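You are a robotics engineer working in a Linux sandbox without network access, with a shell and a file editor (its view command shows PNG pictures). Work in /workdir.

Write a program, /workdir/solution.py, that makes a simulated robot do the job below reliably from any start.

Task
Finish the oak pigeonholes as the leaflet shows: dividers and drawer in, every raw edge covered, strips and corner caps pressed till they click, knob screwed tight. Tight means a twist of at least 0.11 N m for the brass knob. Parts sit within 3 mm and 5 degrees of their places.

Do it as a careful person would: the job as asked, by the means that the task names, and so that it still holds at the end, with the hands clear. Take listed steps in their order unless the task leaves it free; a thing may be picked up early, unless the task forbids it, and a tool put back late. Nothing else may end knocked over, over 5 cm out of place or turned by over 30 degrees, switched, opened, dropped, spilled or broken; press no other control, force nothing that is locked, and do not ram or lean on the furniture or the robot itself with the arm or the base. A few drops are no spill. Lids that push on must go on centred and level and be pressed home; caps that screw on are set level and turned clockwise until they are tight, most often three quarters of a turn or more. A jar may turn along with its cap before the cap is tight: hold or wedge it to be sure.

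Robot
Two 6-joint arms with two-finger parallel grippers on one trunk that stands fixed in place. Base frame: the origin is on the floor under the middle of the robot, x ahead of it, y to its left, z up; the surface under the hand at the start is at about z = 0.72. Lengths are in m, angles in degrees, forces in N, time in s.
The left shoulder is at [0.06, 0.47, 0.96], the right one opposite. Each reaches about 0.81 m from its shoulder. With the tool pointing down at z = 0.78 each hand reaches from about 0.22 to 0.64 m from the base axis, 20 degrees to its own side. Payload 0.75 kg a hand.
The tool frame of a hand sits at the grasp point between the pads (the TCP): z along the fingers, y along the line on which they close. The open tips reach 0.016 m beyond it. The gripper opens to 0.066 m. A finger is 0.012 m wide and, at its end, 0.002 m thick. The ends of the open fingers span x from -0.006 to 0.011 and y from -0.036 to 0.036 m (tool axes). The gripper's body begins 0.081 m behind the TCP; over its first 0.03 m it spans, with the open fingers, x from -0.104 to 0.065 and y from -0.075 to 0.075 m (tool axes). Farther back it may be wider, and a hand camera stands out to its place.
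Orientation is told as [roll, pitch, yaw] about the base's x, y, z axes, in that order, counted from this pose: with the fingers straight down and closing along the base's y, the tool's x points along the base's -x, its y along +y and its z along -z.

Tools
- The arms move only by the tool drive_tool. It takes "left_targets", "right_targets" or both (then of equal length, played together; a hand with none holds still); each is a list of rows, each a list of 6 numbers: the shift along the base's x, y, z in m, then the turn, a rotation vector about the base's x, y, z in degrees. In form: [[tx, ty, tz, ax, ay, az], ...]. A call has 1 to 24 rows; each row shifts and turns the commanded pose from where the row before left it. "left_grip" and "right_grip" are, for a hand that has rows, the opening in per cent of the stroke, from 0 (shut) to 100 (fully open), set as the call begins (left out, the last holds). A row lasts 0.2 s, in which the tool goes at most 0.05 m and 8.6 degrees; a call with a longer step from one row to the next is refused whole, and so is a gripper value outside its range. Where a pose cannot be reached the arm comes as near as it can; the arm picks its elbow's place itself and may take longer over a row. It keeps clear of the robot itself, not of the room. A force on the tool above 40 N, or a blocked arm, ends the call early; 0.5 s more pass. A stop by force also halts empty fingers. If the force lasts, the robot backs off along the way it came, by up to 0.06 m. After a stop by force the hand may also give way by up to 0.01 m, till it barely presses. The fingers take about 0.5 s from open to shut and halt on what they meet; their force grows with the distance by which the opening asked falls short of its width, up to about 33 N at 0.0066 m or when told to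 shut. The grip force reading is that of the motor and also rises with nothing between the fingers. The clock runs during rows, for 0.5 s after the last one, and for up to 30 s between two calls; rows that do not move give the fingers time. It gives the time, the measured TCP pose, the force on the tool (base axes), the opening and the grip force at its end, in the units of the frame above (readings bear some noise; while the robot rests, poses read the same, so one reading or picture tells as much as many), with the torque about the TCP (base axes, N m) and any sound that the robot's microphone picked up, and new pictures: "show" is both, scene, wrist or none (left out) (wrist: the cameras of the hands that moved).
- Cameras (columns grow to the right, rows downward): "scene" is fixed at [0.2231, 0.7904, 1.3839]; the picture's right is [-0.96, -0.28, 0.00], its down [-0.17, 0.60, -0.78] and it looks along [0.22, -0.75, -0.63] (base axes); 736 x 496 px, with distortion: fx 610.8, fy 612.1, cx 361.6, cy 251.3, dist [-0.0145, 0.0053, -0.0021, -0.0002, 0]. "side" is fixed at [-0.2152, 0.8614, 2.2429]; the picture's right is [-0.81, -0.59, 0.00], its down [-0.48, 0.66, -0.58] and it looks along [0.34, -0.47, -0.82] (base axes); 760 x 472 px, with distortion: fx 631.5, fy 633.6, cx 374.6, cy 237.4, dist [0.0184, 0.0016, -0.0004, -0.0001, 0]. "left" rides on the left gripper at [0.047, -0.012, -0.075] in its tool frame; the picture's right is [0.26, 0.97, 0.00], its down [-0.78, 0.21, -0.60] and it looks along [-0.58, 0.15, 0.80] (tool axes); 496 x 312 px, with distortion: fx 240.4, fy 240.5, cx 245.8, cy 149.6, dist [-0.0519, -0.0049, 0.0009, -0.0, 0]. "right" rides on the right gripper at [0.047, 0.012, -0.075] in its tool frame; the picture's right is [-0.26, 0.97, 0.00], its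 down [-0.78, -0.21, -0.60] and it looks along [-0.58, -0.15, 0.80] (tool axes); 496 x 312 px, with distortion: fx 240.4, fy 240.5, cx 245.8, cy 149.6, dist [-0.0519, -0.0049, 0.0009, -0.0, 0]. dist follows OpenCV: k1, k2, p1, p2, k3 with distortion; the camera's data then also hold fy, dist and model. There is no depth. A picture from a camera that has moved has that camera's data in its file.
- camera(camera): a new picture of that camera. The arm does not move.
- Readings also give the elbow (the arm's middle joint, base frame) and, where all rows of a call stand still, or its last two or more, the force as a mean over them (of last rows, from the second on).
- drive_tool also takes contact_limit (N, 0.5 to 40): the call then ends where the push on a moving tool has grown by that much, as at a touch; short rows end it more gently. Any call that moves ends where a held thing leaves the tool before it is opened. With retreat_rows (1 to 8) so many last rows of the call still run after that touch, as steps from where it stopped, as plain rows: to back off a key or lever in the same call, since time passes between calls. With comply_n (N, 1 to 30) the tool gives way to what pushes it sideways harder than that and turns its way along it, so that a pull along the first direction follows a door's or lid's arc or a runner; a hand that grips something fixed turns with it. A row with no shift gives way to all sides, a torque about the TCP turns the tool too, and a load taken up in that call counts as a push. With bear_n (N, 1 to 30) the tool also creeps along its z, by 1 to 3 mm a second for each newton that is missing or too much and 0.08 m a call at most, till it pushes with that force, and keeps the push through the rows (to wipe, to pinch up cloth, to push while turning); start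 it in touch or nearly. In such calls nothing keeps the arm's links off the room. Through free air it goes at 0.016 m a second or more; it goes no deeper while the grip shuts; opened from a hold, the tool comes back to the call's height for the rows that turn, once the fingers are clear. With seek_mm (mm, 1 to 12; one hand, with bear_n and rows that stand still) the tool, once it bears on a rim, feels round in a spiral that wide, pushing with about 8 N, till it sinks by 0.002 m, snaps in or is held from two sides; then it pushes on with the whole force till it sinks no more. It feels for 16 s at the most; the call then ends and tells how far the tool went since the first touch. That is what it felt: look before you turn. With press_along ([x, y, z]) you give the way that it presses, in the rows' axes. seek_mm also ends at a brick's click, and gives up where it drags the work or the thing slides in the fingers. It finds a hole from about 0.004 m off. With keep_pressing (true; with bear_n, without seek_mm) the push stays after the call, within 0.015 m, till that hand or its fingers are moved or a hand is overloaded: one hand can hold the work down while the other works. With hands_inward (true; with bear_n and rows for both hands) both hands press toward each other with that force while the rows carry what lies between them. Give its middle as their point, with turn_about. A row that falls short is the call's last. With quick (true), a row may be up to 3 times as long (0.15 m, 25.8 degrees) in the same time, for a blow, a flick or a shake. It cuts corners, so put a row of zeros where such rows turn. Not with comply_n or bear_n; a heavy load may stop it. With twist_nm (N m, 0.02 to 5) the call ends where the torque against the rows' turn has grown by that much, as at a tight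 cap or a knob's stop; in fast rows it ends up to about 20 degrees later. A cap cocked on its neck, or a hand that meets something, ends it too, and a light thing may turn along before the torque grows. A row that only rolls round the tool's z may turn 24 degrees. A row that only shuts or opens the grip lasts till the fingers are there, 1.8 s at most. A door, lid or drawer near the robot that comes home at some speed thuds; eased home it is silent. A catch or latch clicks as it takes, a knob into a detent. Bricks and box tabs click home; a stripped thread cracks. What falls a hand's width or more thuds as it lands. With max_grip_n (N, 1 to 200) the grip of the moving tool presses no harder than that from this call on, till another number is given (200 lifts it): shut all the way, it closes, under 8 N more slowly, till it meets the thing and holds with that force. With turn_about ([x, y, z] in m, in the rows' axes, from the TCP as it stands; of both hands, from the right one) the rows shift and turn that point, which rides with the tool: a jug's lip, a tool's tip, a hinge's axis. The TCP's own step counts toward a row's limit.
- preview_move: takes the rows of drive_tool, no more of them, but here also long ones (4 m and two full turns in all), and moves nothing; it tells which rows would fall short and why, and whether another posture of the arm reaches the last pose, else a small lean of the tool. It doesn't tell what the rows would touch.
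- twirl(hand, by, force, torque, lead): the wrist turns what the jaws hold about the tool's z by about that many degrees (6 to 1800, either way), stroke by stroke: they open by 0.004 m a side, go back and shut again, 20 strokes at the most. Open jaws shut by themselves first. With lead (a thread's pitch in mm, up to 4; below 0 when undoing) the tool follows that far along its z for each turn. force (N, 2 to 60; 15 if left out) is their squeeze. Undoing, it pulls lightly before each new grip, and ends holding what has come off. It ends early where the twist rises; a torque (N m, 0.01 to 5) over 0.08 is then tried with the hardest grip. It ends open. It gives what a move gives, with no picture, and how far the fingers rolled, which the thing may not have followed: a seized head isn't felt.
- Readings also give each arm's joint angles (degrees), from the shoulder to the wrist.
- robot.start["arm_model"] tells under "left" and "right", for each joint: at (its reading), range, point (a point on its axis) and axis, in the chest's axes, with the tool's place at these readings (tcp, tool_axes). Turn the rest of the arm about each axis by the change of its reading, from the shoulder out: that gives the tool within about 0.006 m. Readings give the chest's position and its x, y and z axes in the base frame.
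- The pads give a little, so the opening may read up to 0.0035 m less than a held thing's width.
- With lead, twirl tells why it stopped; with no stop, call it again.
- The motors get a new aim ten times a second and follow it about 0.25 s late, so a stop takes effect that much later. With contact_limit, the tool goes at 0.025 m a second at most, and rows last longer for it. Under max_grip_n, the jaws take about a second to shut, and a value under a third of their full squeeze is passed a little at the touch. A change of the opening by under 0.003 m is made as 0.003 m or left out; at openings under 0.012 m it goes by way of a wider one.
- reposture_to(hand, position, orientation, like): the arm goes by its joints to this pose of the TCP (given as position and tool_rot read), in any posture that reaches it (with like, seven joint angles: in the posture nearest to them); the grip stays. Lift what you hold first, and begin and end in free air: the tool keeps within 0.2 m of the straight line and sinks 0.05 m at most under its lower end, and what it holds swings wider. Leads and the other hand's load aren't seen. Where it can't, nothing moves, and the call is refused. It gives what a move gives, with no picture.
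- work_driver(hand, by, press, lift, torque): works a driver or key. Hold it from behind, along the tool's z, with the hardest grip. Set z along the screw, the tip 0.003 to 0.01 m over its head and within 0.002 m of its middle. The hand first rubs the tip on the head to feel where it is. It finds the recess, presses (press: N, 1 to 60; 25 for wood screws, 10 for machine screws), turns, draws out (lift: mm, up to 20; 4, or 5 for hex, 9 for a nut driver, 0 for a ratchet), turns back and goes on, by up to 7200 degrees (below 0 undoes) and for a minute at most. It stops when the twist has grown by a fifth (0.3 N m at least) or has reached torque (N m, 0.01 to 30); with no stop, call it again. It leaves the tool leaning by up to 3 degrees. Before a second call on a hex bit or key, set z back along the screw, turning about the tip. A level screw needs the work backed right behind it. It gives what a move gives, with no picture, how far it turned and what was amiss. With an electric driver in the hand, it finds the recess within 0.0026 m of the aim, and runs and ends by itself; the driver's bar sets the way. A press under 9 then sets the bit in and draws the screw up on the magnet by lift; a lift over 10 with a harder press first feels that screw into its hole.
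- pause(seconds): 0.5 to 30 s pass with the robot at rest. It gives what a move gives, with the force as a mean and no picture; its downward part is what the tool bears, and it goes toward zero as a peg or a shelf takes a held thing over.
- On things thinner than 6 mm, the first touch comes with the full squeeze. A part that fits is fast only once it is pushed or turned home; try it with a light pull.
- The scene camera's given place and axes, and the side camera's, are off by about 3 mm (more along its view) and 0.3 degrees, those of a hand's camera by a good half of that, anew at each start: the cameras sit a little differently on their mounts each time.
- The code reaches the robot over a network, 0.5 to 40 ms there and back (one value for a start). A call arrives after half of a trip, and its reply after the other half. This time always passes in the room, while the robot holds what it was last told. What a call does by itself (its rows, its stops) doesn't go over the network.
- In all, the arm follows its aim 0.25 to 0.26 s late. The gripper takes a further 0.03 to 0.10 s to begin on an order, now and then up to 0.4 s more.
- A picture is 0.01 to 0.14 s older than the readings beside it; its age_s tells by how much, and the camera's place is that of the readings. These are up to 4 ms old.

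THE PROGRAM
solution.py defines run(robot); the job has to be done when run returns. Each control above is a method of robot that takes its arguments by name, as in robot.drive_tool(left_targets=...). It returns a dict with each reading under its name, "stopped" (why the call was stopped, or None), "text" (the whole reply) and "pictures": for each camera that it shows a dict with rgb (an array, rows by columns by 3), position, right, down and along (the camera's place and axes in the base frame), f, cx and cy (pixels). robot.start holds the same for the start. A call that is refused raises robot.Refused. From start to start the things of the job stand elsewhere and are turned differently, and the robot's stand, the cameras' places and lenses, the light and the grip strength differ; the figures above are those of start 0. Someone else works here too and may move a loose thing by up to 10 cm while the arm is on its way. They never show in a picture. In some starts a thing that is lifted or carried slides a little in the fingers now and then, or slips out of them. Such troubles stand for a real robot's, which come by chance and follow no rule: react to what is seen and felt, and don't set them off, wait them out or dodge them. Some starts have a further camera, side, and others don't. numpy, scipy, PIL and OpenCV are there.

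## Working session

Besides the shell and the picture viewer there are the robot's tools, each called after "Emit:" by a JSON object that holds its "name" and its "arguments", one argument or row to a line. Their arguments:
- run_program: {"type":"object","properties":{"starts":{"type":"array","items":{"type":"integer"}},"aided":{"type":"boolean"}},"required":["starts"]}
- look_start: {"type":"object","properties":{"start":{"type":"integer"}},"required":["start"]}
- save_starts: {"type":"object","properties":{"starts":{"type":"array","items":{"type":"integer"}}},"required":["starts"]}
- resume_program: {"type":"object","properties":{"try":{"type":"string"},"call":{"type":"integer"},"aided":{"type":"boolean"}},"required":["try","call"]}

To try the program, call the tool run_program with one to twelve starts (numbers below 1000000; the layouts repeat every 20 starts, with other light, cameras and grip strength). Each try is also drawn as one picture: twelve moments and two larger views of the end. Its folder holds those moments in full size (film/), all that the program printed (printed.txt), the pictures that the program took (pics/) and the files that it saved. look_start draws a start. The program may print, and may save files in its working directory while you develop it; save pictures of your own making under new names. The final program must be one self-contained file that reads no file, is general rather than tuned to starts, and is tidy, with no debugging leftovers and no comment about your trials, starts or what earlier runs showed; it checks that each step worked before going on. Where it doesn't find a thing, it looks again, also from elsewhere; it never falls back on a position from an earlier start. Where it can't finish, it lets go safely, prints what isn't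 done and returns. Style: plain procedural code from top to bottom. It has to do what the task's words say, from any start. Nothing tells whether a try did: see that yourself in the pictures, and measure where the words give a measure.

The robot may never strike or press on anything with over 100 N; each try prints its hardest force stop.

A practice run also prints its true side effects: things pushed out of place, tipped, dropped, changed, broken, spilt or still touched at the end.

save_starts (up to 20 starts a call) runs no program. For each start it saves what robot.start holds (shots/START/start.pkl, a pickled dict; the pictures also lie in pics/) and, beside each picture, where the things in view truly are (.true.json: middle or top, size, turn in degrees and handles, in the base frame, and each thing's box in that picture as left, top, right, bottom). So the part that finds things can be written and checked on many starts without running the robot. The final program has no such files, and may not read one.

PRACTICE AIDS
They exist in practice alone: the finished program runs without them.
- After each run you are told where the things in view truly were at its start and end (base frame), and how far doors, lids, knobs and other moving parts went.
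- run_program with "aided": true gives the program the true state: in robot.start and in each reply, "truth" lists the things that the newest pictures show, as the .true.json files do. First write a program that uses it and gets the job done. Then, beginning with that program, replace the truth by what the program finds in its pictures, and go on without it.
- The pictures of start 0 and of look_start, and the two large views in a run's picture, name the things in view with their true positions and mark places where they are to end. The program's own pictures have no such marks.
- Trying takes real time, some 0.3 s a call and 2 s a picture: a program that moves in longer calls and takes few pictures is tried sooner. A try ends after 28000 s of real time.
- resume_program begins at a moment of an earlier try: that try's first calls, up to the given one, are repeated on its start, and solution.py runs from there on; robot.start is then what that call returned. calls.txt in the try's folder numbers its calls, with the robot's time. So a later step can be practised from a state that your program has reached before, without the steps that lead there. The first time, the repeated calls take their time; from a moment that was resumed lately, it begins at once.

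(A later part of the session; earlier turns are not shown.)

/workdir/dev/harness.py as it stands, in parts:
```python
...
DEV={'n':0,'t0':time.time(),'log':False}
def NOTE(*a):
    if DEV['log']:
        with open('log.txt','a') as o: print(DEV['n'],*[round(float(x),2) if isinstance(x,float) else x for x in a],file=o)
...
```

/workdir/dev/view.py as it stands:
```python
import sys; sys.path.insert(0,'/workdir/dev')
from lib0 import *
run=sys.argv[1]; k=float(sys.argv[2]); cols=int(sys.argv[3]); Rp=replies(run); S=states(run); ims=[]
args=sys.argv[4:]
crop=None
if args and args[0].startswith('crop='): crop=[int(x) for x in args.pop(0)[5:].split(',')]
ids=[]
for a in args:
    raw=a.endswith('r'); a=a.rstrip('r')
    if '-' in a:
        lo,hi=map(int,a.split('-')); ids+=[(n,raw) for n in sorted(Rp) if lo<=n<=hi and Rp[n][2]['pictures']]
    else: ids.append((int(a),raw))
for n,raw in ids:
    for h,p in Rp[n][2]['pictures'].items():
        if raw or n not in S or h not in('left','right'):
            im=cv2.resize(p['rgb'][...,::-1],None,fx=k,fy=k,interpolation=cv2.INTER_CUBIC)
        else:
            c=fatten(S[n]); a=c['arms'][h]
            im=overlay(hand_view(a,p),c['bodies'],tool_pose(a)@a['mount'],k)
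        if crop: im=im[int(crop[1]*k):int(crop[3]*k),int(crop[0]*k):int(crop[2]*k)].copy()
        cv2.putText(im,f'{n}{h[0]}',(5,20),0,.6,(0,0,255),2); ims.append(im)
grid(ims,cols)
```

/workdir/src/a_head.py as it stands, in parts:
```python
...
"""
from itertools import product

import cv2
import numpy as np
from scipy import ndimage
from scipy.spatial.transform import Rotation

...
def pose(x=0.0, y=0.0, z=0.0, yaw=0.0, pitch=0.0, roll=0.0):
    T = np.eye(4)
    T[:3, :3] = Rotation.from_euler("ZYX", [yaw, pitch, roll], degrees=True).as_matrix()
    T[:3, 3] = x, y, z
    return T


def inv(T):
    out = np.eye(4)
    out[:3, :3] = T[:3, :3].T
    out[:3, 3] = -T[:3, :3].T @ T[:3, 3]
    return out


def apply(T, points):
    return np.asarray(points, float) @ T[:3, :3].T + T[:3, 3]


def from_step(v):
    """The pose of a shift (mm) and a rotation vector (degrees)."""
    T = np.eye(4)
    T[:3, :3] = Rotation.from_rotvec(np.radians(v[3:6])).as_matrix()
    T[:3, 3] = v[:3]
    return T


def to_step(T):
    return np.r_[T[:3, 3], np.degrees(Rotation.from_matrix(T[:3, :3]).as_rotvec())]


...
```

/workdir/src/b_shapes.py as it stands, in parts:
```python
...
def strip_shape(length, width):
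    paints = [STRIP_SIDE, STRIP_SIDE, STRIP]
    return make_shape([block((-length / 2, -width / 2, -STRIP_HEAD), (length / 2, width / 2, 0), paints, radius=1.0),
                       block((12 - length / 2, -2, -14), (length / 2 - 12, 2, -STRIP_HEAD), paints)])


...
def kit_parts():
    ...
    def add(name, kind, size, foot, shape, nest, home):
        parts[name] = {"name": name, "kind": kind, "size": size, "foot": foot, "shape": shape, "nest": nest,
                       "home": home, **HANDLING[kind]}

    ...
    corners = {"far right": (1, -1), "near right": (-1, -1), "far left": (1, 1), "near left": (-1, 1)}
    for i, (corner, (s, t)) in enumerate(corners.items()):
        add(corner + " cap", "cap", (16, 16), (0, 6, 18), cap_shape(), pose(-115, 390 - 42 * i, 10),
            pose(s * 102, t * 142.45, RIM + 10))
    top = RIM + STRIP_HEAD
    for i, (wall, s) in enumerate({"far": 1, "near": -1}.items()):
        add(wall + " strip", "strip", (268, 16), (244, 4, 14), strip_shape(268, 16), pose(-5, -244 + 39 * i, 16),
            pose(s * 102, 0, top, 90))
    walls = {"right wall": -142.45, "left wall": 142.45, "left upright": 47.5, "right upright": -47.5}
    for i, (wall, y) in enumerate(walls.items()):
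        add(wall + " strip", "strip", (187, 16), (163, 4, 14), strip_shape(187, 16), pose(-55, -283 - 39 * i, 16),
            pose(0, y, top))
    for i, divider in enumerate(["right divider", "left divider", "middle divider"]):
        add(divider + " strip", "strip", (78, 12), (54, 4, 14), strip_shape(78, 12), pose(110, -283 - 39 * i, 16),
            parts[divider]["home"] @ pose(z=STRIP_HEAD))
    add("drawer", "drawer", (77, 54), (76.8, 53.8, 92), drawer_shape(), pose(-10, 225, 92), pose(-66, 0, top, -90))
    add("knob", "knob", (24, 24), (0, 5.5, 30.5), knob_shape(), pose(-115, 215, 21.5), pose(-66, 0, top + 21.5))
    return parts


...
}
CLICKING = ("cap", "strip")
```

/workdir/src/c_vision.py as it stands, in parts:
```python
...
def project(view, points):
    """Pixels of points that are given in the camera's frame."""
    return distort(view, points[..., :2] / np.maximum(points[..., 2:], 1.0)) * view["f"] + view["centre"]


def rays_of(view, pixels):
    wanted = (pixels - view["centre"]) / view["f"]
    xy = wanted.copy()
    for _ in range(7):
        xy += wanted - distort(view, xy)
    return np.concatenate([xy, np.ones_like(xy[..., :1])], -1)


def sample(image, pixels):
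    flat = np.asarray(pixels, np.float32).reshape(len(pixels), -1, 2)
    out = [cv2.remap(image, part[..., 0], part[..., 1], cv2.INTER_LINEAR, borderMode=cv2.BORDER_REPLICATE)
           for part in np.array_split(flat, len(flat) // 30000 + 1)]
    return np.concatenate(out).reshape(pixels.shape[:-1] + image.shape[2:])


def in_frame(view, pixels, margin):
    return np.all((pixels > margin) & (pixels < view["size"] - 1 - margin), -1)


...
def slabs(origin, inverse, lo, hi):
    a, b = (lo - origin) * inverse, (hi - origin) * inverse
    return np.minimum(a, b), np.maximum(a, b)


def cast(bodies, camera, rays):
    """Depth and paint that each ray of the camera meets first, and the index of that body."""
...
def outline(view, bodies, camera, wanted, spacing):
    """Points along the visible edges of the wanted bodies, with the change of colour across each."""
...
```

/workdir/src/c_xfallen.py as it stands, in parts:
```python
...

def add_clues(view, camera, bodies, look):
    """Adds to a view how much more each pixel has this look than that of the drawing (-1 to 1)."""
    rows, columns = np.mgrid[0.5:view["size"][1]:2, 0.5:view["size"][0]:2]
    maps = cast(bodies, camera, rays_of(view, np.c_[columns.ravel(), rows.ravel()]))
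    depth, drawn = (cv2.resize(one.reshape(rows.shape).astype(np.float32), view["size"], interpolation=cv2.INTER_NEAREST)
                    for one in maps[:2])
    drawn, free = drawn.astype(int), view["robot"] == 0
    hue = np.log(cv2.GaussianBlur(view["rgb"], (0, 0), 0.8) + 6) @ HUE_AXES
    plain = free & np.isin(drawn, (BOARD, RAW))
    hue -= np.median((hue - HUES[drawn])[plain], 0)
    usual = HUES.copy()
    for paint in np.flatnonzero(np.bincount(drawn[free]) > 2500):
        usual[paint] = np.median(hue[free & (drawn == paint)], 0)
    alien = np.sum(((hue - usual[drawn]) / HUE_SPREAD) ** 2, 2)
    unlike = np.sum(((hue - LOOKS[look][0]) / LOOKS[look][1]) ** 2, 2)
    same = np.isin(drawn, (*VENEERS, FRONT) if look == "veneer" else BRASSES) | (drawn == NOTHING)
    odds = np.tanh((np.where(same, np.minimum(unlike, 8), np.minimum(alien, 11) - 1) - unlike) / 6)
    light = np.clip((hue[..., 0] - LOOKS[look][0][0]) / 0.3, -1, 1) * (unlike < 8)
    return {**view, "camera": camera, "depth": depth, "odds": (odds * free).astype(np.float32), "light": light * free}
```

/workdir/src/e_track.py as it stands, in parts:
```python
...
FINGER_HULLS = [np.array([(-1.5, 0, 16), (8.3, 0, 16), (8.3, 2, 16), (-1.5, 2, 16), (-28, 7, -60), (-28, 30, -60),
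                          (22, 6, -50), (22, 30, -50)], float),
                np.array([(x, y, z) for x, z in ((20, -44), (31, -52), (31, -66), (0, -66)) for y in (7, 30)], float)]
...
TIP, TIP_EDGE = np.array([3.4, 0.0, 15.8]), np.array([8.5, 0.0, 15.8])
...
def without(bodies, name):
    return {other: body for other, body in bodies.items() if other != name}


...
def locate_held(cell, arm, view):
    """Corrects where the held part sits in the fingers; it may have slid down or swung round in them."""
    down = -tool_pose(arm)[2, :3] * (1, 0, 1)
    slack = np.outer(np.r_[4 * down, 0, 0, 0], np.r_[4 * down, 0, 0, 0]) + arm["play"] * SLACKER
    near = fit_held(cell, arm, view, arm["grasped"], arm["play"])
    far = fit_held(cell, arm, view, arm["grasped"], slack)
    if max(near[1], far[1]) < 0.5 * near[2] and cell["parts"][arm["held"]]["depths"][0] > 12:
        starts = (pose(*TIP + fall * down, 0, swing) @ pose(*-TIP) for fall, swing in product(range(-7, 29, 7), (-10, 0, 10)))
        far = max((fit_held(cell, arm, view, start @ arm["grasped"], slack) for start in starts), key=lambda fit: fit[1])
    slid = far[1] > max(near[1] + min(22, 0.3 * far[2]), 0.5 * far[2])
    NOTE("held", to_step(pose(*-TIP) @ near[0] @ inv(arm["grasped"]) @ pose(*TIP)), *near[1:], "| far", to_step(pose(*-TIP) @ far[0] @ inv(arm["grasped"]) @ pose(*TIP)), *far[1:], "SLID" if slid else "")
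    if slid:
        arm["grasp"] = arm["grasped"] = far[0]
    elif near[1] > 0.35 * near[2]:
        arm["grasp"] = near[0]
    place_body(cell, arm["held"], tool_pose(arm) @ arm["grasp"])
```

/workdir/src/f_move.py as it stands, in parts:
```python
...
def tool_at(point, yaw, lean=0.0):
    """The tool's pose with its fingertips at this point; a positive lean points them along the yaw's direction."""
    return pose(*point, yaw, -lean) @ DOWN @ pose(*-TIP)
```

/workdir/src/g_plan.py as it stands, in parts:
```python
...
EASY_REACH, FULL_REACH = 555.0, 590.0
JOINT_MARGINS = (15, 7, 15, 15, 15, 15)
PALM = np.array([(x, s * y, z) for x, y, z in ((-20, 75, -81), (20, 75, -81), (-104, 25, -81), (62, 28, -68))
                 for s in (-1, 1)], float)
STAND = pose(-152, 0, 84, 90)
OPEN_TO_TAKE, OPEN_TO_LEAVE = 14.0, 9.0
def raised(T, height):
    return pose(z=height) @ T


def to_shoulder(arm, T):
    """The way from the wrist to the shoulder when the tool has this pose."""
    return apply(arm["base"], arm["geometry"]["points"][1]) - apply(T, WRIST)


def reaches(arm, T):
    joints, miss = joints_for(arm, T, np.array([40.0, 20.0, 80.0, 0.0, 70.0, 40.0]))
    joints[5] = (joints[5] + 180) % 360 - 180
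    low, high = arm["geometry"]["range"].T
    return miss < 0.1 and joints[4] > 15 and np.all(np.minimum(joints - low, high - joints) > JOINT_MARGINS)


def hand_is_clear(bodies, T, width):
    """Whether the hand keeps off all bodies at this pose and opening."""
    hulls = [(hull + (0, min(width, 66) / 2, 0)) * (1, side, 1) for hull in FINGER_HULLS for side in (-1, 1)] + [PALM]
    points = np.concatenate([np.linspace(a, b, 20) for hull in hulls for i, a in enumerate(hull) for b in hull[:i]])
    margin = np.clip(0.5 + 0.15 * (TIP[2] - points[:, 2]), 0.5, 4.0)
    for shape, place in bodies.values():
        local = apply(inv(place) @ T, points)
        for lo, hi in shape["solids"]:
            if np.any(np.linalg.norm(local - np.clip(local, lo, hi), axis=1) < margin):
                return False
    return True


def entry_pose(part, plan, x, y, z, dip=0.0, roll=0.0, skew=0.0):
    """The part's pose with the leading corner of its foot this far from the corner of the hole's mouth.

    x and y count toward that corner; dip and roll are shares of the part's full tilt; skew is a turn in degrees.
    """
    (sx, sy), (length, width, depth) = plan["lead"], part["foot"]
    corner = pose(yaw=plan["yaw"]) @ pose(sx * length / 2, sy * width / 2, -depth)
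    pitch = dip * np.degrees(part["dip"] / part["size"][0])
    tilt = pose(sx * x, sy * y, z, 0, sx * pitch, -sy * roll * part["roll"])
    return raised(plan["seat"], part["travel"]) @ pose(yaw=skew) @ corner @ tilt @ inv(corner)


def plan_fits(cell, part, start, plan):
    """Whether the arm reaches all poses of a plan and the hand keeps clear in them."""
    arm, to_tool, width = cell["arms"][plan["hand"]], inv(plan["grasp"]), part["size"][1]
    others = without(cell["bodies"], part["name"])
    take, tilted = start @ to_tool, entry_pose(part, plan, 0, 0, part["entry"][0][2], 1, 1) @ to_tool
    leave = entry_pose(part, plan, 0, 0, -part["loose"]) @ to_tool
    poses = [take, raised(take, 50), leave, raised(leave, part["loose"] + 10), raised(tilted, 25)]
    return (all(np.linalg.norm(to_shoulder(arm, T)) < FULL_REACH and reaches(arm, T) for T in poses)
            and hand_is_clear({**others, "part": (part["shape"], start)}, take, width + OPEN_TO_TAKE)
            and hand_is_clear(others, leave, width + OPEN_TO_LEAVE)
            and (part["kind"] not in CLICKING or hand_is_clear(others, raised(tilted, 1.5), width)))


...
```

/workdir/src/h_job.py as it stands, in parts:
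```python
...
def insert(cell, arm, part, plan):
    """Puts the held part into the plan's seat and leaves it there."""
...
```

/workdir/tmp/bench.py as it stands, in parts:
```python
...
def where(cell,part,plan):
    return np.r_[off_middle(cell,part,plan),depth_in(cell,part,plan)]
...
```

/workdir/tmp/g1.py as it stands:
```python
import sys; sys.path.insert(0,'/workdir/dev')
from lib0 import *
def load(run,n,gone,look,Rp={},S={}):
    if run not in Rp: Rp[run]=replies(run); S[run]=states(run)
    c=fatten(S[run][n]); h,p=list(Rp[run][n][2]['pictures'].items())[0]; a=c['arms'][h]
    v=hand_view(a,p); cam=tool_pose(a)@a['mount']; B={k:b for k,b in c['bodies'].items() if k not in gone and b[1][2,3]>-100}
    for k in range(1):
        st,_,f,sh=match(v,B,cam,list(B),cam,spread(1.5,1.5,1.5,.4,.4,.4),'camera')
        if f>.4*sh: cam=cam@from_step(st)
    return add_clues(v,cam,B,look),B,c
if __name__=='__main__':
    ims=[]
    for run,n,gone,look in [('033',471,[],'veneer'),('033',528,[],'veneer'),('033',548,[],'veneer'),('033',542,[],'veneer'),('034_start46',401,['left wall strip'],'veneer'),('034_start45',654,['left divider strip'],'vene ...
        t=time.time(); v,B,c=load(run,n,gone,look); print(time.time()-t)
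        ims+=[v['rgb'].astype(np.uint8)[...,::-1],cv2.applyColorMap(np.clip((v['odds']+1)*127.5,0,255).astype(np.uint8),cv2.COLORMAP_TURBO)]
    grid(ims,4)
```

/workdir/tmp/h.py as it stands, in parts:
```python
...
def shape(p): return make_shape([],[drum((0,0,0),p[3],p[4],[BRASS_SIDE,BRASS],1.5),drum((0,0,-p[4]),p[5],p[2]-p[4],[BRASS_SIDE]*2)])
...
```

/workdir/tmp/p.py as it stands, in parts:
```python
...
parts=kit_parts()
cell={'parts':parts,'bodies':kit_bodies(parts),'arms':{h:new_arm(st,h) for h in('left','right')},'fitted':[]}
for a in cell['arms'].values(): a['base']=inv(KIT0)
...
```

```bash
cd /workdir; python3 - <<'E'
p='src/b_shapes.py'; s=open(p).read()
s=s.replace('''    walls = {"right wall": -142.45, "left wall": 142.45, "left upright": 47.5, "right upright": -47.5}
    for i, (wall, y) in enumerate(walls.items()):
        add(wall + " strip", "strip", (187, 16), (163, 4, 14), strip_shape(187, 16), pose(-55, -283 - 39 * i, 16),
            pose(0, y, top))
''','''    for wall, nest, y in (("right wall", -400, -142.45), ("left wall", -283, 142.45), ("left upright", -322, 47.5),
                          ("right upright", -361, -47.5)):
        add(wall + " strip", "strip", (187, 16), (163, 4, 14), strip_shape(187, 16), pose(-55, nest, 16), pose(0, y, top))
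''')
open(p,'w').write(s)
p='src/e_track.py'; s=open(p).read()
s=s.replace('''near[1] + min(22, 0.3 * far[2])''','''near[1] + np.clip(0.4 * far[2], 12, 22)''')
open(p,'w').write(s)
E
python3 tmp/p.py | tail -14 | head -8; python3 dev/view.py 033 0.62 4 446-452r 465-471r 483-489r 503-509r 522-528r 542-548r; grep DROPPED runs/033*/log.txt
```

```text
near left cap          0.19 ('left', 7.7, 0, 0, 0, 270, [358, 462]) [-102.    142.45] ['3/4/71', '3/11/54', '3/21/35', '3/10/51']
far strip              4.62 ('right', 6.4, 0, 40, -21, 0, [315, 579]) [102.   0.] ['3/11/51', '3/11/27', '4/33/20', '3/13/31']
near strip             0.13 ('right', 6.4, 0, 0, 0, 0, [464, 551]) [-102.    0.] ['3/4/71', '3/12/31', '3/20/50', '3/9/62']
right wall strip       0.09 ('right', 6.4, 0, 0, 0, 0, [346, 513]) [   0.   -142.45] ['3/4/71', '3/15/53', '3/14/35', '3/10/56']
left wall strip        6.06 ('right', 6.4, 0, 35, -7, 0, [273, 571]) [ 0.  47.5] ['3/4/71', '3/13/25', '3/20/21']
left wall strip        0.6 ('left', 6.4, 0, 15, 0, 0, [560, 491]) [  0.   142.45] ['3/16/57', '3/12/65', '3/9/42', '3/10/53']
left upright strip     2.43 ('right', 6.4, 0, 35, -7, 0, [250, 571]) [ 0.  47.5] ['3/10/59', '3/10/20', '3/21/18', '3/12/43']
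right upright strip    0.27 ('right', 6.4, 0, 10, 0, 0, [318, 550]) [  0.  -47.5] ['3/4/71', '3/15/39', '3/15/22', '3/11/66']
444 DROPPED left upright strip -69.47 -321.99
463 DROPPED right wall strip -54.9 -339.59
481 DROPPED left divider strip 112.27 -281.82
501 DROPPED right divider strip 110.81 -360.39
520 DROPPED middle divider strip 110.53 -252.27
540 DROPPED right upright strip -53.58 -103.73
```

View /workdir/tmp/m.png

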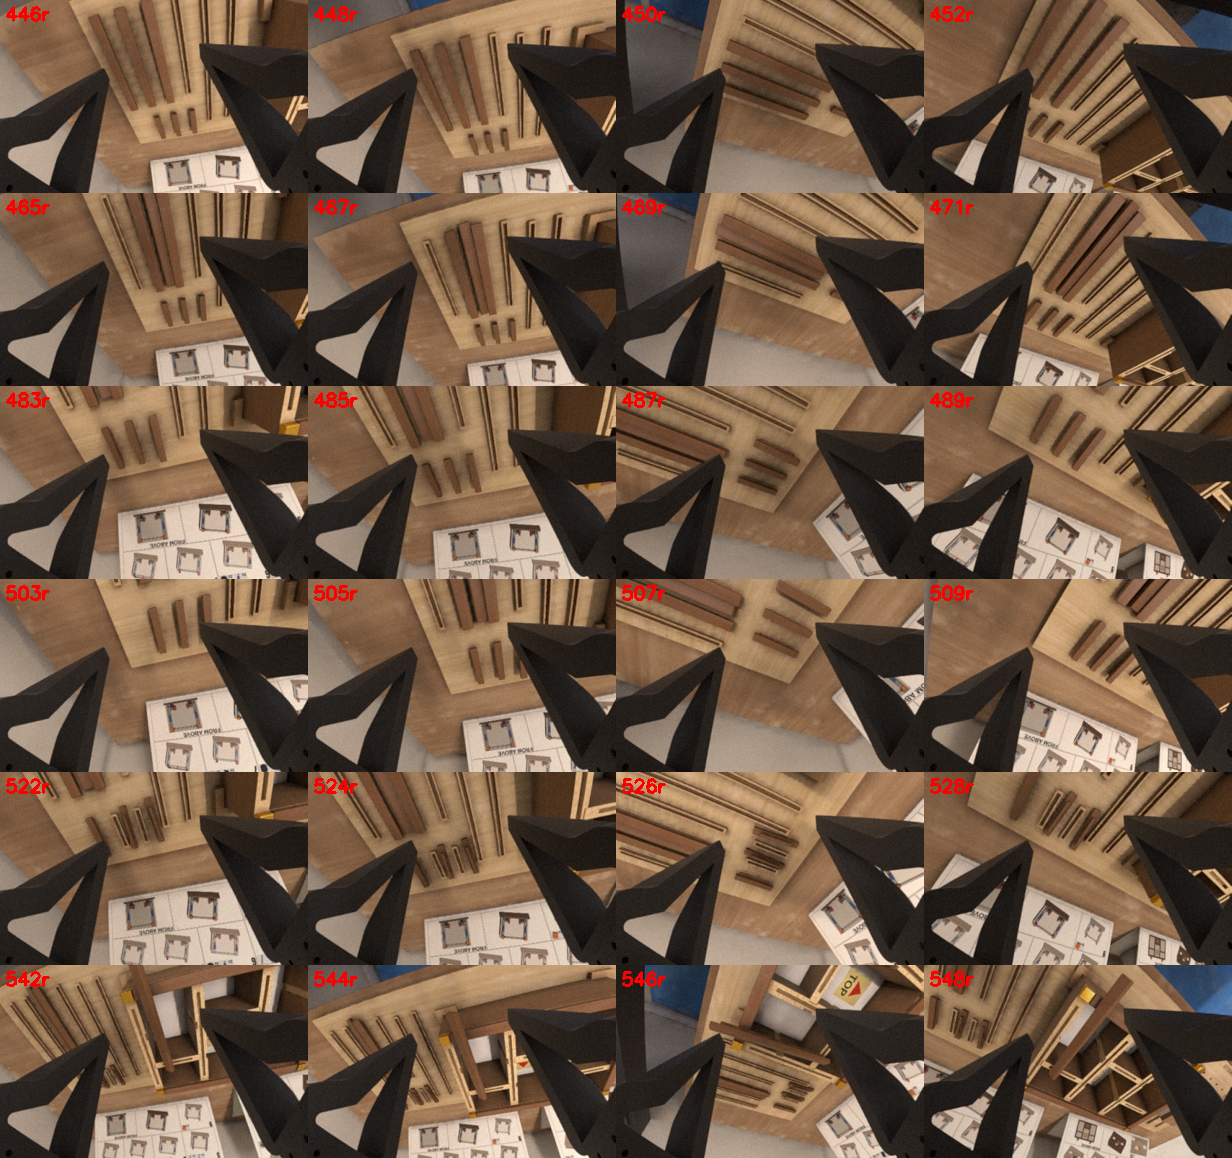

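```bash
cd /workdir; python3 - <<'E'
p='src/a_head.py'; s=open(p).read()
s=s.replace("from scipy import ndimage\n","from scipy import ndimage, optimize\n")
open(p,'w').write(s)
p='src/c_xfallen.py'; s=open(p).read()
s+='''

def odds_at(views, points):
    """The summed odds of the views that can see each point."""
    total = 0
    for view in views:
        local = apply(inv(view["camera"]), points.reshape(-1, 3))
        pixels = project(view, local)
        seen = in_frame(view, pixels, 1) & (local[:, 2] > 15) & (local[:, 2] < sample(view["depth"], pixels) + 2)
        total = total + seen * sample(view["odds"], pixels)
    return total.reshape(points.shape[:-1])


def rough_pose(views, part, centre, reach):
    """The pose of the middle of a fallen part's head, with x along a strip, and the mean odds there."""
    grid = np.moveaxis(np.mgrid[-reach:reach:4, -reach:reach:4, -14:130:4], 0, -1) + (*centre[:2], 0)
    odds = ndimage.uniform_filter(odds_at(views, grid), 3 if part["kind"] != "strip" else 1).ravel()
    grid, length = grid.reshape(-1, 3), part["size"][0]
    if part["kind"] != "strip":
        return pose(*grid[odds.argmax()]), odds.max()
    ends = np.random.default_rng(0).choice(grid[np.argsort(-odds)[:int(3 * length)]], (2, 2000))
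    ways = ends[1] - ends[0] + (0.1, 0, 0)
    ways /= np.linalg.norm(ways, axis=1, keepdims=True)
    lines = ends[0][:, None] + ways[:, None] * np.arange(-length, length, 4)[:, None]
    odds = ndimage.uniform_filter1d(odds_at(views, lines), int(length / 4), axis=1, mode="constant")
    best, middle = np.unravel_index(odds.argmax(), odds.shape)
    x, y, z = ways[best]
    return pose(*lines[best, middle], np.degrees(np.arctan2(y, x)), -np.degrees(np.arcsin(z))), odds.max()


def patches(views, part, T, count):
    """Some rays of each view that pass near a part's rough pose, with their clues."""
    half = np.array([part["size"][0] / 2 + 16, 20, 20])
    found = []
    for view in views:
        pixels = np.random.default_rng(0).permutation(np.argwhere(view["robot"] == 0))
        rays = rays_of(view, pixels[:, ::-1].astype(float))
        local = inv(T) @ view["camera"]
        near, far = slabs(local[:3, 3], 1 / (rays @ local[:3, :3].T + 1e-9), -half, half)
        hit = np.flatnonzero((near.max(1) < far.min(1)) & (near.max(1) > 0))
        rows, columns = pixels[hit[:count]].T
        found.append({"camera": view["camera"], "rays": rays[hit[:count]], "weight": max(len(hit) / count, 1),
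                      **{key: view[key][rows, columns] for key in ("depth", "odds", "light")}})
    return found


def cover(clues, part, T):
    """The evidence in the pixels that the part would cover at this pose, and their number."""
    merit, area = 0.0, 1.0
    for clue in clues:
        depth, paint, _ = cast({"part": (part["shape"], T)}, clue["camera"], clue["rays"])
        seen = depth < clue["depth"] + 1
        # Faces that look up are the brighter ones.
        lit = np.select([paint[seen] == STRIP, paint[seen] == STRIP_SIDE], 2 * np.abs(T[2, 2:0:-1]) - 1)
        merit += clue["weight"] * np.sum(clue["odds"][seen] + SHADING * lit * clue["light"][seen])
        area += clue["weight"] * np.sum(seen)
    return merit, area


def best_cover(clues, part, T, stride, tries):
    """The pose near T at which the part covers most evidence, and how much."""
    turn = np.degrees(2 / part["size"][0])
    scale = stride * np.array([1, 1, 1, 7, turn, turn])

    def moved(step):
        return T @ HEAD @ from_step(step * scale) @ inv(HEAD)

    best = optimize.minimize(lambda step: -cover(clues, part, moved(step))[0], np.zeros(6), method="Nelder-Mead",
                             options={"initial_simplex": np.eye(7, 6) - 0.15, "maxfev": tries, "adaptive": True})
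    return -best.fun, moved(best.x)


def fallen_pose(views, part, rough):
    """The pose of a fallen part, however it lies, and the mean evidence for it."""
    if part["kind"] == "strip":
        lies = [pose(roll=roll) for roll in range(0, 360, 45)]
    else:
        lies = [pose(yaw=yaw, pitch=pitch) for pitch in (0, 55, 90, 180) for yaw in range(0, 360 if pitch % 180 else 90, 30)]
    fits = [(0, rough @ lie @ inv(HEAD)) for lie in lies]
    for keep, rays, stride, tries in ((len(fits), 1000, 3.0, 70), (6, 2500, 1.5, 120), (3, 6000, 0.8, 150)):
        clues = patches(views, part, fits[0][1] @ HEAD, rays)
        fits = sorted((best_cover(clues, part, T, stride, tries) for _, T in fits[:keep]), key=lambda fit: -fit[0])
        NOTE("fits", *[f"{m:.0f}:{np.degrees(np.arctan2(T[2, 1] if part['kind'] == 'strip' else np.hypot(T[2, 0], T[2, 1]), T[2, 2])):.0f}" for m, T in fits[:8]])
    return fits[0][1], fits[0][0] / cover(clues, part, fits[0][1])[1]
'''
s=s.replace('''

def add_clues''','''SHADING = 0.3
HEAD = pose(z=-5)


def add_clues''',1).replace("0.35))}\nSHADING","0.35))}\nSHADING")
open(p,'w').write(s)
E
sed -n 1,14p src/c_xfallen.py
cat > tmp/g2.py <<'E'
import sys; sys.path.insert(0,'/workdir/dev'); sys.path.insert(0,'/workdir/tmp')
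from lib0 import *
import lib0
from g1 import load
lib0.NOTE=lambda *a: print('   ',*a)
def draw(v,B,part,T,k=3,half=(55,35)):
    e=outline(v,{'p':(part['shape'],T)},v['camera'],['p'],1.5)
    im=cv2.resize(v['rgb'].astype(np.uint8)[...,::-1],None,fx=k,fy=k,interpolation=cv2.INTER_CUBIC)
    im=np.clip(im*1.4,0,255).astype(np.uint8)
    for p in e['pixel']:
        q=np.round((p+.5)*k-.5).astype(int); im[q[1]:q[1]+1,q[0]:q[0]+1]=(0,255,0)
    c=np.clip(project(v,apply(inv(v['camera']),T[:3,3])),half,v['size']-half).astype(int)
    return im[(c[1]-half[1])*k:(c[1]+half[1])*k,(c[0]-half[0])*k:(c[0]+half[0])*k]
if __name__=='__main__':
    ims=[]
    for name,ids,c0 in (('left upright strip',(446,448,450,452),(-69,-322)),('right wall strip',(465,467,469,471),(-55,-340)),('left divider strip',(483,485,487,489),(112,-282)),('right divider strip',(503,505,507,509),(110,-360)),('right upright strip',(542,544,546,548),(-54,-104))):
        V=[load('033',n,[],'veneer') for n in ids]; views=[v[0] for v in V]; part=V[0][2]['parts'][name]
        t=time.time(); R,o=rough_pose(views,part,c0,200); print(name,to_step(R),o,time.time()-t)
        T,m=fallen_pose(views,part,R); print('  ->',T[:3,3],Rotation.from_matrix(T[:3,:3]).as_euler('ZYX',degrees=True),m,time.time()-t)
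        ims+=[draw(v,None,part,T) for v in views]
    grid(ims,4)
E
python3 tmp/g2.py
```

```text
# ---------------------------------------------------------------- finding a part that has fallen

HUE_AXES = np.array([(0.33, 0.34, 0.33), (1.0, -1.6, 0.6), (0.0, 1.0, -1.0)]).T
HUES = np.log(COLOURS + 6) @ HUE_AXES
HUE_SPREAD = (0.35, 0.035, 0.16)
LOOKS = {"veneer": (HUES[STRIP] - (0.2, 0, -0.03), (0.45, 0.04, 0.18)),
         "brass": (HUES[BRASS], (0.7, 0.16, 0.35))}
SHADING = 0.3
HEAD = pose(z=-5)


def add_clues(view, camera, bodies, look):
left upright strip [ -58. -326.   10.    0.    0.  180.] 3.5955844 0.1952362060546875
    fits 9815:12 9755:16 9712:-1 9547:-178 8885:125 8878:-97 8796:-114 8709:109
    fits 10053:13 10048:12 10043:13 9772:-177 9097:-98 9088:123
    fits 10059:12 10058:11 10043:12
  -> [ -55.29 -322.59   15.76] [179.86  -0.49  12.1 ] 0.8368662657443816 4.256875038146973
right wall strip [ -51.94 -336.      4.28    5.     -0.    179.93] 3.5759976 0.17280340194702148
    fits 11632:173 11461:-17 11195:-150 11185:150 11171:-11 10996:-12 10819:-170 10816:-12
    fits 11894:173 11714:-12 11691:-14 11676:-13 11518:152 11455:-147
    fits 11783:173 11667:-13 11598:-13
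  -> [ -59.11 -331.78   14.65] [-179.03   -2.23  173.48] 0.9046345836632864 4.293671607971191
left divider strip [ 109.94 -286.     19.56    0.     -4.08    0.  ] 3.5692365 0.13892889022827148
    fits 2911:-3 2850:175 2843:171 2820:176 2793:-10 2587:-93 2526:80 2499:55
    fits 3095:-2 3078:-3 3051:178 3047:178 3043:178 2811:-92
    fits 3227:-2 3227:-1 3176:178
  -> [ 111.22 -283.47   19.59] [-0.25 -4.44 -1.6 ] 0.7961643167216222 4.049573183059692
right divider strip [ 112.08 -364.     12.53    6.     -0.    179.9 ] 3.539452 0.13168597221374512
    fits 3024:10 3002:11 2993:-180 2961:-172 2813:-12 2767:-71 2730:137 2706:98
    fits 2944:1 2940:8 2934:9 2924:-179 2913:-173 2705:-71
    fits 2912:0 2903:9 2902:11
  -> [ 111.16 -361.22   15.51] [179.75  -1.33   0.07] 0.7527248204175142 3.9748594760894775
right upright strip [ 140.69 -260.29    1.14    1.01   18.26   -6.27] 1.6991992 0.17759275436401367
    fits 807:-88 802:-81 788:-88 735:27 731:21 727:100 703:101 702:179
    fits 909:-89 900:-86 887:-84 806:28 800:31 797:90
    fits 895:-86 878:-87 866:-86
  -> [ 147.3  -256.03   -7.03] [ -2.86  19.8  -86.11] 0.5620605475338843 3.0990002155303955
```

View /workdir/tmp/m.png

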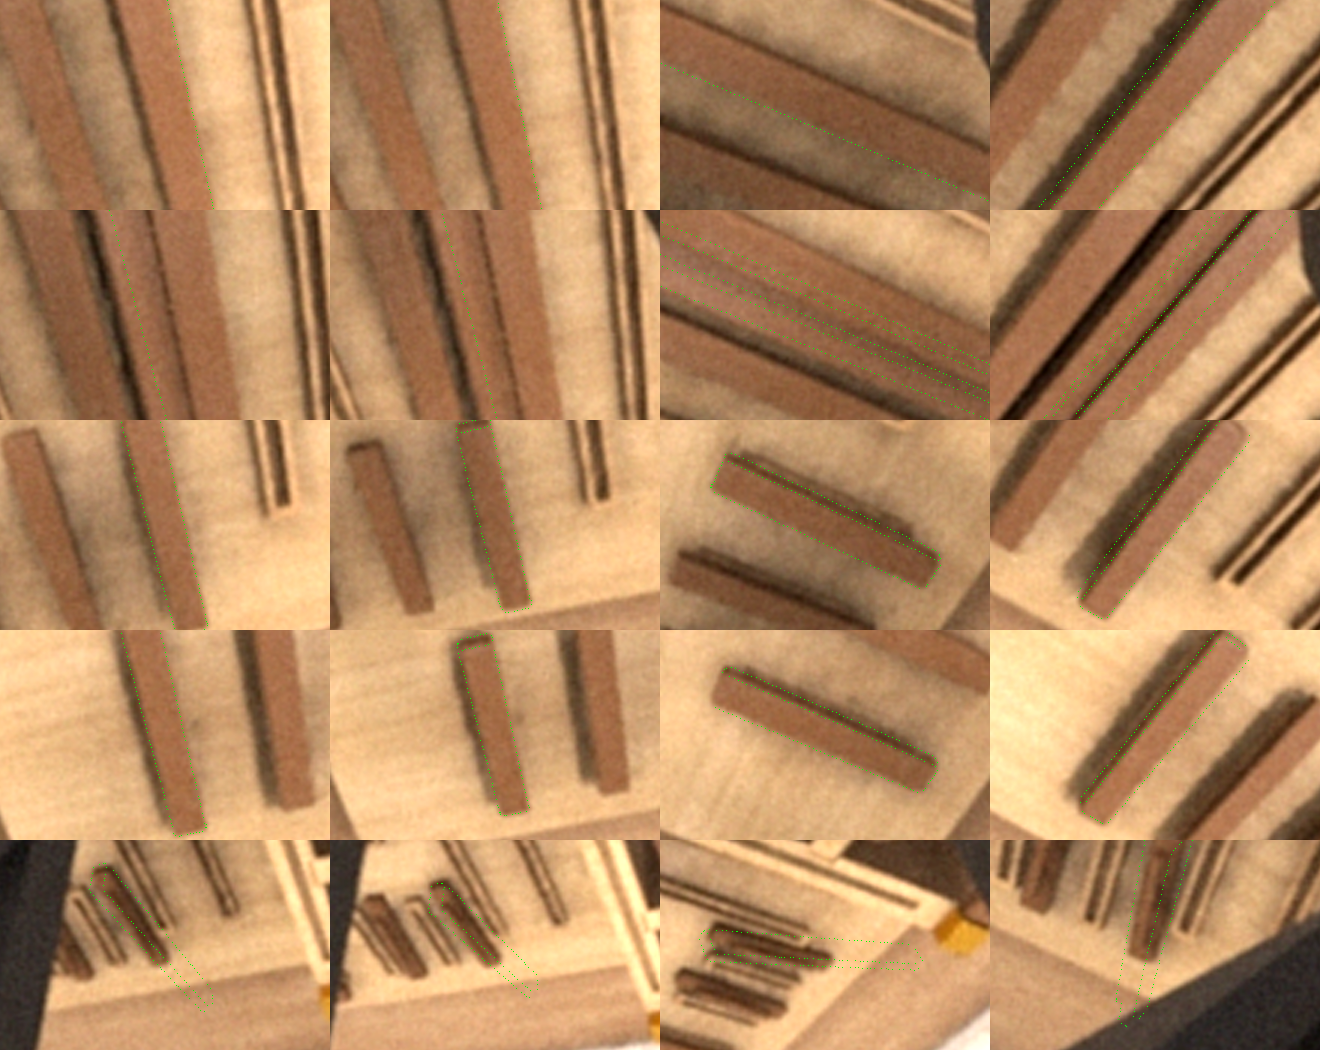

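```bash
cd /workdir; python3 - <<'E'
p='src/a_head.py'; s=open(p).read()
s=s.replace("from itertools import product\n","from itertools import islice, product\n")
s=s.replace("from scipy.spatial.transform","from scipy.spatial import cKDTree\nfrom scipy.spatial.transform")
open(p,'w').write(s)

p='src/b_shapes.py'; s=open(p).read()
s=s.replace('''CLICKING = ("cap", "strip")
''','''CLICKING, SMALL = ("cap", "strip"), ("cap", "strip", "knob")
''')
open(p,'w').write(s)

p='src/g_plan.py'; s=open(p).read()
a=s.index('def hand_is_clear'); b=s.index('def entry_pose')
s=s[:a]+'''def hand_points(width):
    """Points all through the hand at this opening, and the room that each is to be given."""
    hulls = [(hull + (0, min(width, 66) / 2, 0)) * (1, side, 1) for hull in FINGER_HULLS for side in (-1, 1)] + [PALM]
    points = np.concatenate([np.linspace(a, b, 20) for hull in hulls for i, a in enumerate(hull) for b in hull[:i]])
    return points, np.clip(0.5 + 0.15 * (TIP[2] - points[:, 2]), 0.5, 4.0)


def hand_is_clear(bodies, T, width):
    """Whether the hand keeps off all bodies at this pose and opening."""
    points, margin = hand_points(width)
    for shape, place in bodies.values():
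        local = apply(inv(place) @ T, points)
        for lo, hi in shape["solids"]:
            if np.any(np.linalg.norm(local - np.clip(local, lo, hi), axis=1) < margin):
                return False
    return True


def room_to_take(cell, part, plan, start):
    """Whether the hand reaches the part and has room about it; notes in the plan how wide it is to open."""
    arm, T = cell["arms"][plan["hand"]], start @ inv(plan["grasp"])
    bodies = {**cell["bodies"], part["name"]: (part["shape"], start)}
    if reaches(arm, T) and reaches(arm, raised(T, 50)):
        for spare in (OPEN_TO_TAKE, 9, 6) if part["name"] in cell["loose"] else (OPEN_TO_TAKE,):
            if hand_is_clear(bodies, T, plan["width"] + spare):
                plan["opening"] = plan["width"] + spare
                return True
    return False


'''+s[b:]
s=s.replace('''    low, high = arm["geometry"]["range"].T
    return miss < 0.1 and joints[4] > 15 and np.all(np.minimum(joints - low, high - joints) > JOINT_MARGINS)
''','''    low, high = arm["geometry"]["range"].T
    return (miss < 0.1 and np.linalg.norm(to_shoulder(arm, T)) < FULL_REACH and joints[4] > 15
            and np.all(np.minimum(joints - low, high - joints) > JOINT_MARGINS))
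''')
a=s.index('def plan_fits')
s=s[:a]+'''def room_to_seat(cell, part, plan):
    """Whether the arm reaches all poses in which the part is put in, and the hand keeps clear in them."""
    arm, to_tool, others = cell["arms"][plan["hand"]], inv(plan["grasp"]), without(cell["bodies"], part["name"])
    tilted = entry_pose(part, plan, 0, 0, part["entry"][0][2], 1, 1) @ to_tool
    leave = entry_pose(part, plan, 0, 0, -part["loose"]) @ to_tool
    return (all(reaches(arm, T) for T in (leave, raised(leave, part["loose"] + 10), raised(tilted, 25)))
            and hand_is_clear(others, leave, plan["width"] + OPEN_TO_LEAVE)
            and (part["kind"] not in CLICKING or hand_is_clear(others, raised(tilted, 1.5), plan["width"])))


def strain(arm, T):
    """How awkward a pose is for the arm: far out, or with the hand turned from the arm's own direction."""
    way = to_shoulder(arm, T)
    return (max(np.linalg.norm(way) - EASY_REACH, 0) / 20) ** 2 + np.arctan2(way @ T[:3, 1], way @ T[:3, 0]) ** 2 / 5


def carrying_plans(cell, part, start, goal, hands):
    """Ways for one hand to take a part from a pose (None: from the other hand) to a goal, the easiest first."""
    length, plans = part["size"][0], []
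    bulk = length * part["size"][1] * part["foot"][2]
    alongs = np.multiply(part["alongs"], length)
    for depth, yaw, lean, along in product(part["depths"], part["yaws"], range(0, 45, 5), alongs):
        to_tool = pose(yaw=yaw) @ tool_at((along, 0, 6 * np.sin(np.radians(lean)) - depth), 0, lean)
        effort = (lean / 30) ** 2 + (along / length / 0.18) ** 2 + (bulk * along / 1.5e6) ** 2
        effort += (part["depths"][0] - depth) / 12
        for hand, turn in product(hands, part["turns"]):
            arm, seat = cell["arms"][hand], goal @ pose(yaw=turn)
            tools = [T @ to_tool for T in (start, raised(seat, part["travel"])) if T is not None]
            if all(np.linalg.norm(to_shoulder(arm, T)) < FULL_REACH for T in tools):
                lead = np.where(to_shoulder(arm, tools[-1]) @ (seat @ pose(yaw=yaw))[:3, :2] > 0, 1, -1)
                lead[0] *= -1 if part["kind"] == "strip" else 1
                plans.append({"cost": effort + sum(strain(arm, T) for T in tools), "hand": hand, "grasp": inv(to_tool),
                              "width": part["size"][1], "depth": depth, "yaw": yaw, "seat": seat, "lead": lead,
                              "place": goal, "final": goal is part["home"]})
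                plans[-1]["dev"] = (hand, depth, yaw, lean, round(along), turn)  # DEV
    return (plan for plan in sorted(plans, key=lambda plan: plan["cost"])
            if (start is None or room_to_take(cell, part, plan, start)) and room_to_seat(cell, part, plan))


def best_plan(cell, part, start, goal):
    return next(carrying_plans(cell, part, start, goal, list(cell["arms"])), None)


def lifting_plans(cell, part, start):
    """Ways to pick a fallen part up from above, however it lies, the easiest first."""
    strip, up, plans = part["kind"] == "strip", start[2, :3], []
    for angle in range(0, 360, 90 if part["kind"] == "cap" else 15):
        across = (pose(roll=angle) if strip else pose(yaw=angle))[:3, 1]
        if abs(across @ up) > 0.55:
            continue
        down = np.cross(across, np.cross(across, up))
        down /= np.linalg.norm(down)
        square = np.eye(4)
        square[:3, :3] = np.c_[np.cross(across, down), across, down]
        ends = np.sort(part["shape"]["points"] @ across)[[0, -1]]
        middle = HEAD[:3, 3] + (ends.mean() - HEAD[:3, 3] @ across) * across
        alongs = np.array([-1, 1]) * min(0.26 * part["size"][0], 36) if strip else (0,)
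        for lean, along, depth, hand in product((0, 15, -15, 30, -30), alongs, (5.5, 4, 2.5, 1), cell["arms"]):
            to_tool = pose(*middle + depth * down + (along, 0, 0)) @ square @ pose(pitch=lean) @ pose(*-TIP)
            effort = (across @ up / 0.3) ** 2 + (lean / 30) ** 2 + (5.5 - depth) / 3 + 1.5 * (strip and angle % 90 > 0)
            plans.append({"cost": effort + strain(cell["arms"][hand], start @ to_tool), "hand": hand,
                          "grasp": inv(to_tool), "width": ends[1] - ends[0], "depth": 14})
            plans[-1]["dev"] = (hand, angle, lean, round(along), depth)  # DEV
    return (plan for plan in sorted(plans, key=lambda plan: plan["cost"])
            if plan["cost"] < 15 and room_to_take(cell, part, plan, start))


def hands_fit_together(giving, taking):
    """Whether two hands can hold the same part, each with its own fingers shut or open."""
    for spare in (0, OPEN_TO_TAKE), (OPEN_TO_TAKE, 0):
        (one, _), (other, margin) = hand_points(giving["width"] + spare[0]), hand_points(taking["width"] + spare[1])
        apart = cKDTree(one).query(apply(giving["grasp"] @ inv(taking["grasp"]), other), distance_upper_bound=10)[0]
        if np.any(apart < 2.5 + margin):
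            return False
    return True


def resting_places(cell, part):
    """Where one hand can leave a part for the other: free-standing, or loose in a like part's empty place."""
    if part["kind"] == "divider":
        return [STAND]
    return [other["home"] for name, other in cell["parts"].items()
            if name not in cell["fitted"] and other is not part and other["size"] == part["size"]]


def plan_carry(cell, part):
    """The next leg of a part's way home, or None."""
    start = cell["bodies"][part["name"]][1]
    plans = [best_plan(cell, part, start, part["home"])]
    if not plans[0] or plans[0]["cost"] > 3.5:
        for place in resting_places(cell, part):
            first, second = best_plan(cell, part, start, place), best_plan(cell, part, place, part["home"])
            if first and second:
                plans.append({**first, "cost": first["cost"] + second["cost"] + 3})
    return min((plan for plan in plans if plan), key=lambda plan: plan["cost"], default=None)


def plan_hand_over(cell, part):
    """Pairs of plans by which one hand lifts a fallen part and the other takes it the right way up, the easiest first."""
    goals = [place for place in resting_places(cell, part) if best_plan(cell, part, place, part["home"])]
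    takings = [plan for goal, hand in product([part["home"]] + goals, cell["arms"])
               for plan in islice(carrying_plans(cell, part, None, goal, [hand]), 30)]
    givings = list(islice(lifting_plans(cell, part, cell["bodies"][part["name"]][1]), 40))
    pairs = [(giving, taking) for giving, taking in product(givings, takings) if giving["hand"] != taking["hand"]]
    pairs.sort(key=lambda pair: pair[0]["cost"] + pair[1]["cost"] + 3 * (not pair[1]["final"]))
    return (pair for pair in pairs if hands_fit_together(*pair))
'''
open(p,'w').write(s)
s=open('tmp/p.py').read()
open('tmp/p.py','w').write(s.replace("'fitted':[]}","'fitted':[],'loose':{'drawer'}}"))
E
python3 tmp/p.py | cut -c1-90
```

```text
left upright           0.63 ('left', 36, 0, 20, 0, 0) [ 0.  47.5] ['3/9/71', '3/11/35', '3
right upright          3.42 ('left', 36, 0, 5, 0, 180) [-152.    0.] ['3/4/71', '3/14/57',
right upright          0.33 ('right', 36, 180, 10, 0, 180) [  0.  -47.5] ['3/18/61', '3/16
middle divider         0.74 ('left', 36, 0, 20, 0, 180) [-32.   0.] ['3/14/62', '3/9/46', 
right divider          3.44 ('left', 36, 0, 5, 0, 180) [-152.    0.] ['3/4/71', '3/18/55',
right divider          0.32 ('right', 36, 180, 10, 0, 180) [ 32.   -94.95] ['3/18/61', '3/
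left divider           3.37 ('left', 22, 0, 5, -5, 180) [32.   94.95] ['3/18/61', '3/7/55'
far right cap          4.75 ('left', 7.7, 0, 0, 0, 270) [-102.    142.45] ['3/4/71', '3/17
far right cap          1.63 ('right', 7.7, 180, 35, 0, 180) [ 102.   -142.45] ['3/17/60', 
near right cap         3.25 ('left', 7.7, 270, 40, 0, 0) [-102.   -142.45] ['3/12/61', '3/
far left cap           0.77 ('left', 7.7, 0, 15, 0, 0) [102.   142.45] ['3/4/71', '3/16/24
near left cap          0.19 ('left', 7.7, 0, 0, 0, 270) [-102.    142.45] ['3/4/71', '3/11
far strip              4.62 ('right', 6.4, 0, 40, -21, 0) [102.   0.] ['3/11/51', '3/11/27
near strip             0.13 ('right', 6.4, 0, 0, 0, 0) [-102.    0.] ['3/4/71', '3/12/31',
right wall strip       0.09 ('right', 6.4, 0, 0, 0, 0) [   0.   -142.45] ['3/4/71', '3/15/
left wall strip        6.06 ('right', 6.4, 0, 35, -7, 0) [ 0.  47.5] ['3/4/71', '3/13/25',
left wall strip        0.6 ('left', 6.4, 0, 15, 0, 0) [  0.   142.45] ['3/16/57', '3/12/65
left upright strip     2.43 ('right', 6.4, 0, 35, -7, 0) [ 0.  47.5] ['3/10/59', '3/10/20'
right upright strip    0.27 ('right', 6.4, 0, 10, 0, 0) [  0.  -47.5] ['3/4/71', '3/15/39'
right divider strip    0.21 ('right', 6.4, 0, 5, 0, 0) [ 32.   -94.95] ['3/4/71', '3/11/66
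left divider strip     4.04 ('right', 6.4, 0, 10, -3, 0) [-32.   0.] ['3/4/71', '3/10/57',
left divider strip     0.71 ('left', 6.4, 180, 20, 0, 0) [32.   94.95] ['3/17/65', '3/17/5
middle divider strip   0.32 ('right', 6.4, 0, 10, -3, 0) [-32.   0.] ['3/11/59', '3/10/56'
drawer                 0.56 ('left', 28, 0, 15, 0, 0) [-66.   0.] ['3/13/60', '3/8/50', '3
knob                   0.26 ('left', 9, 315, 15, 0, 0) [-66.   0.] ['3/4/71', '3/10/37', '
```

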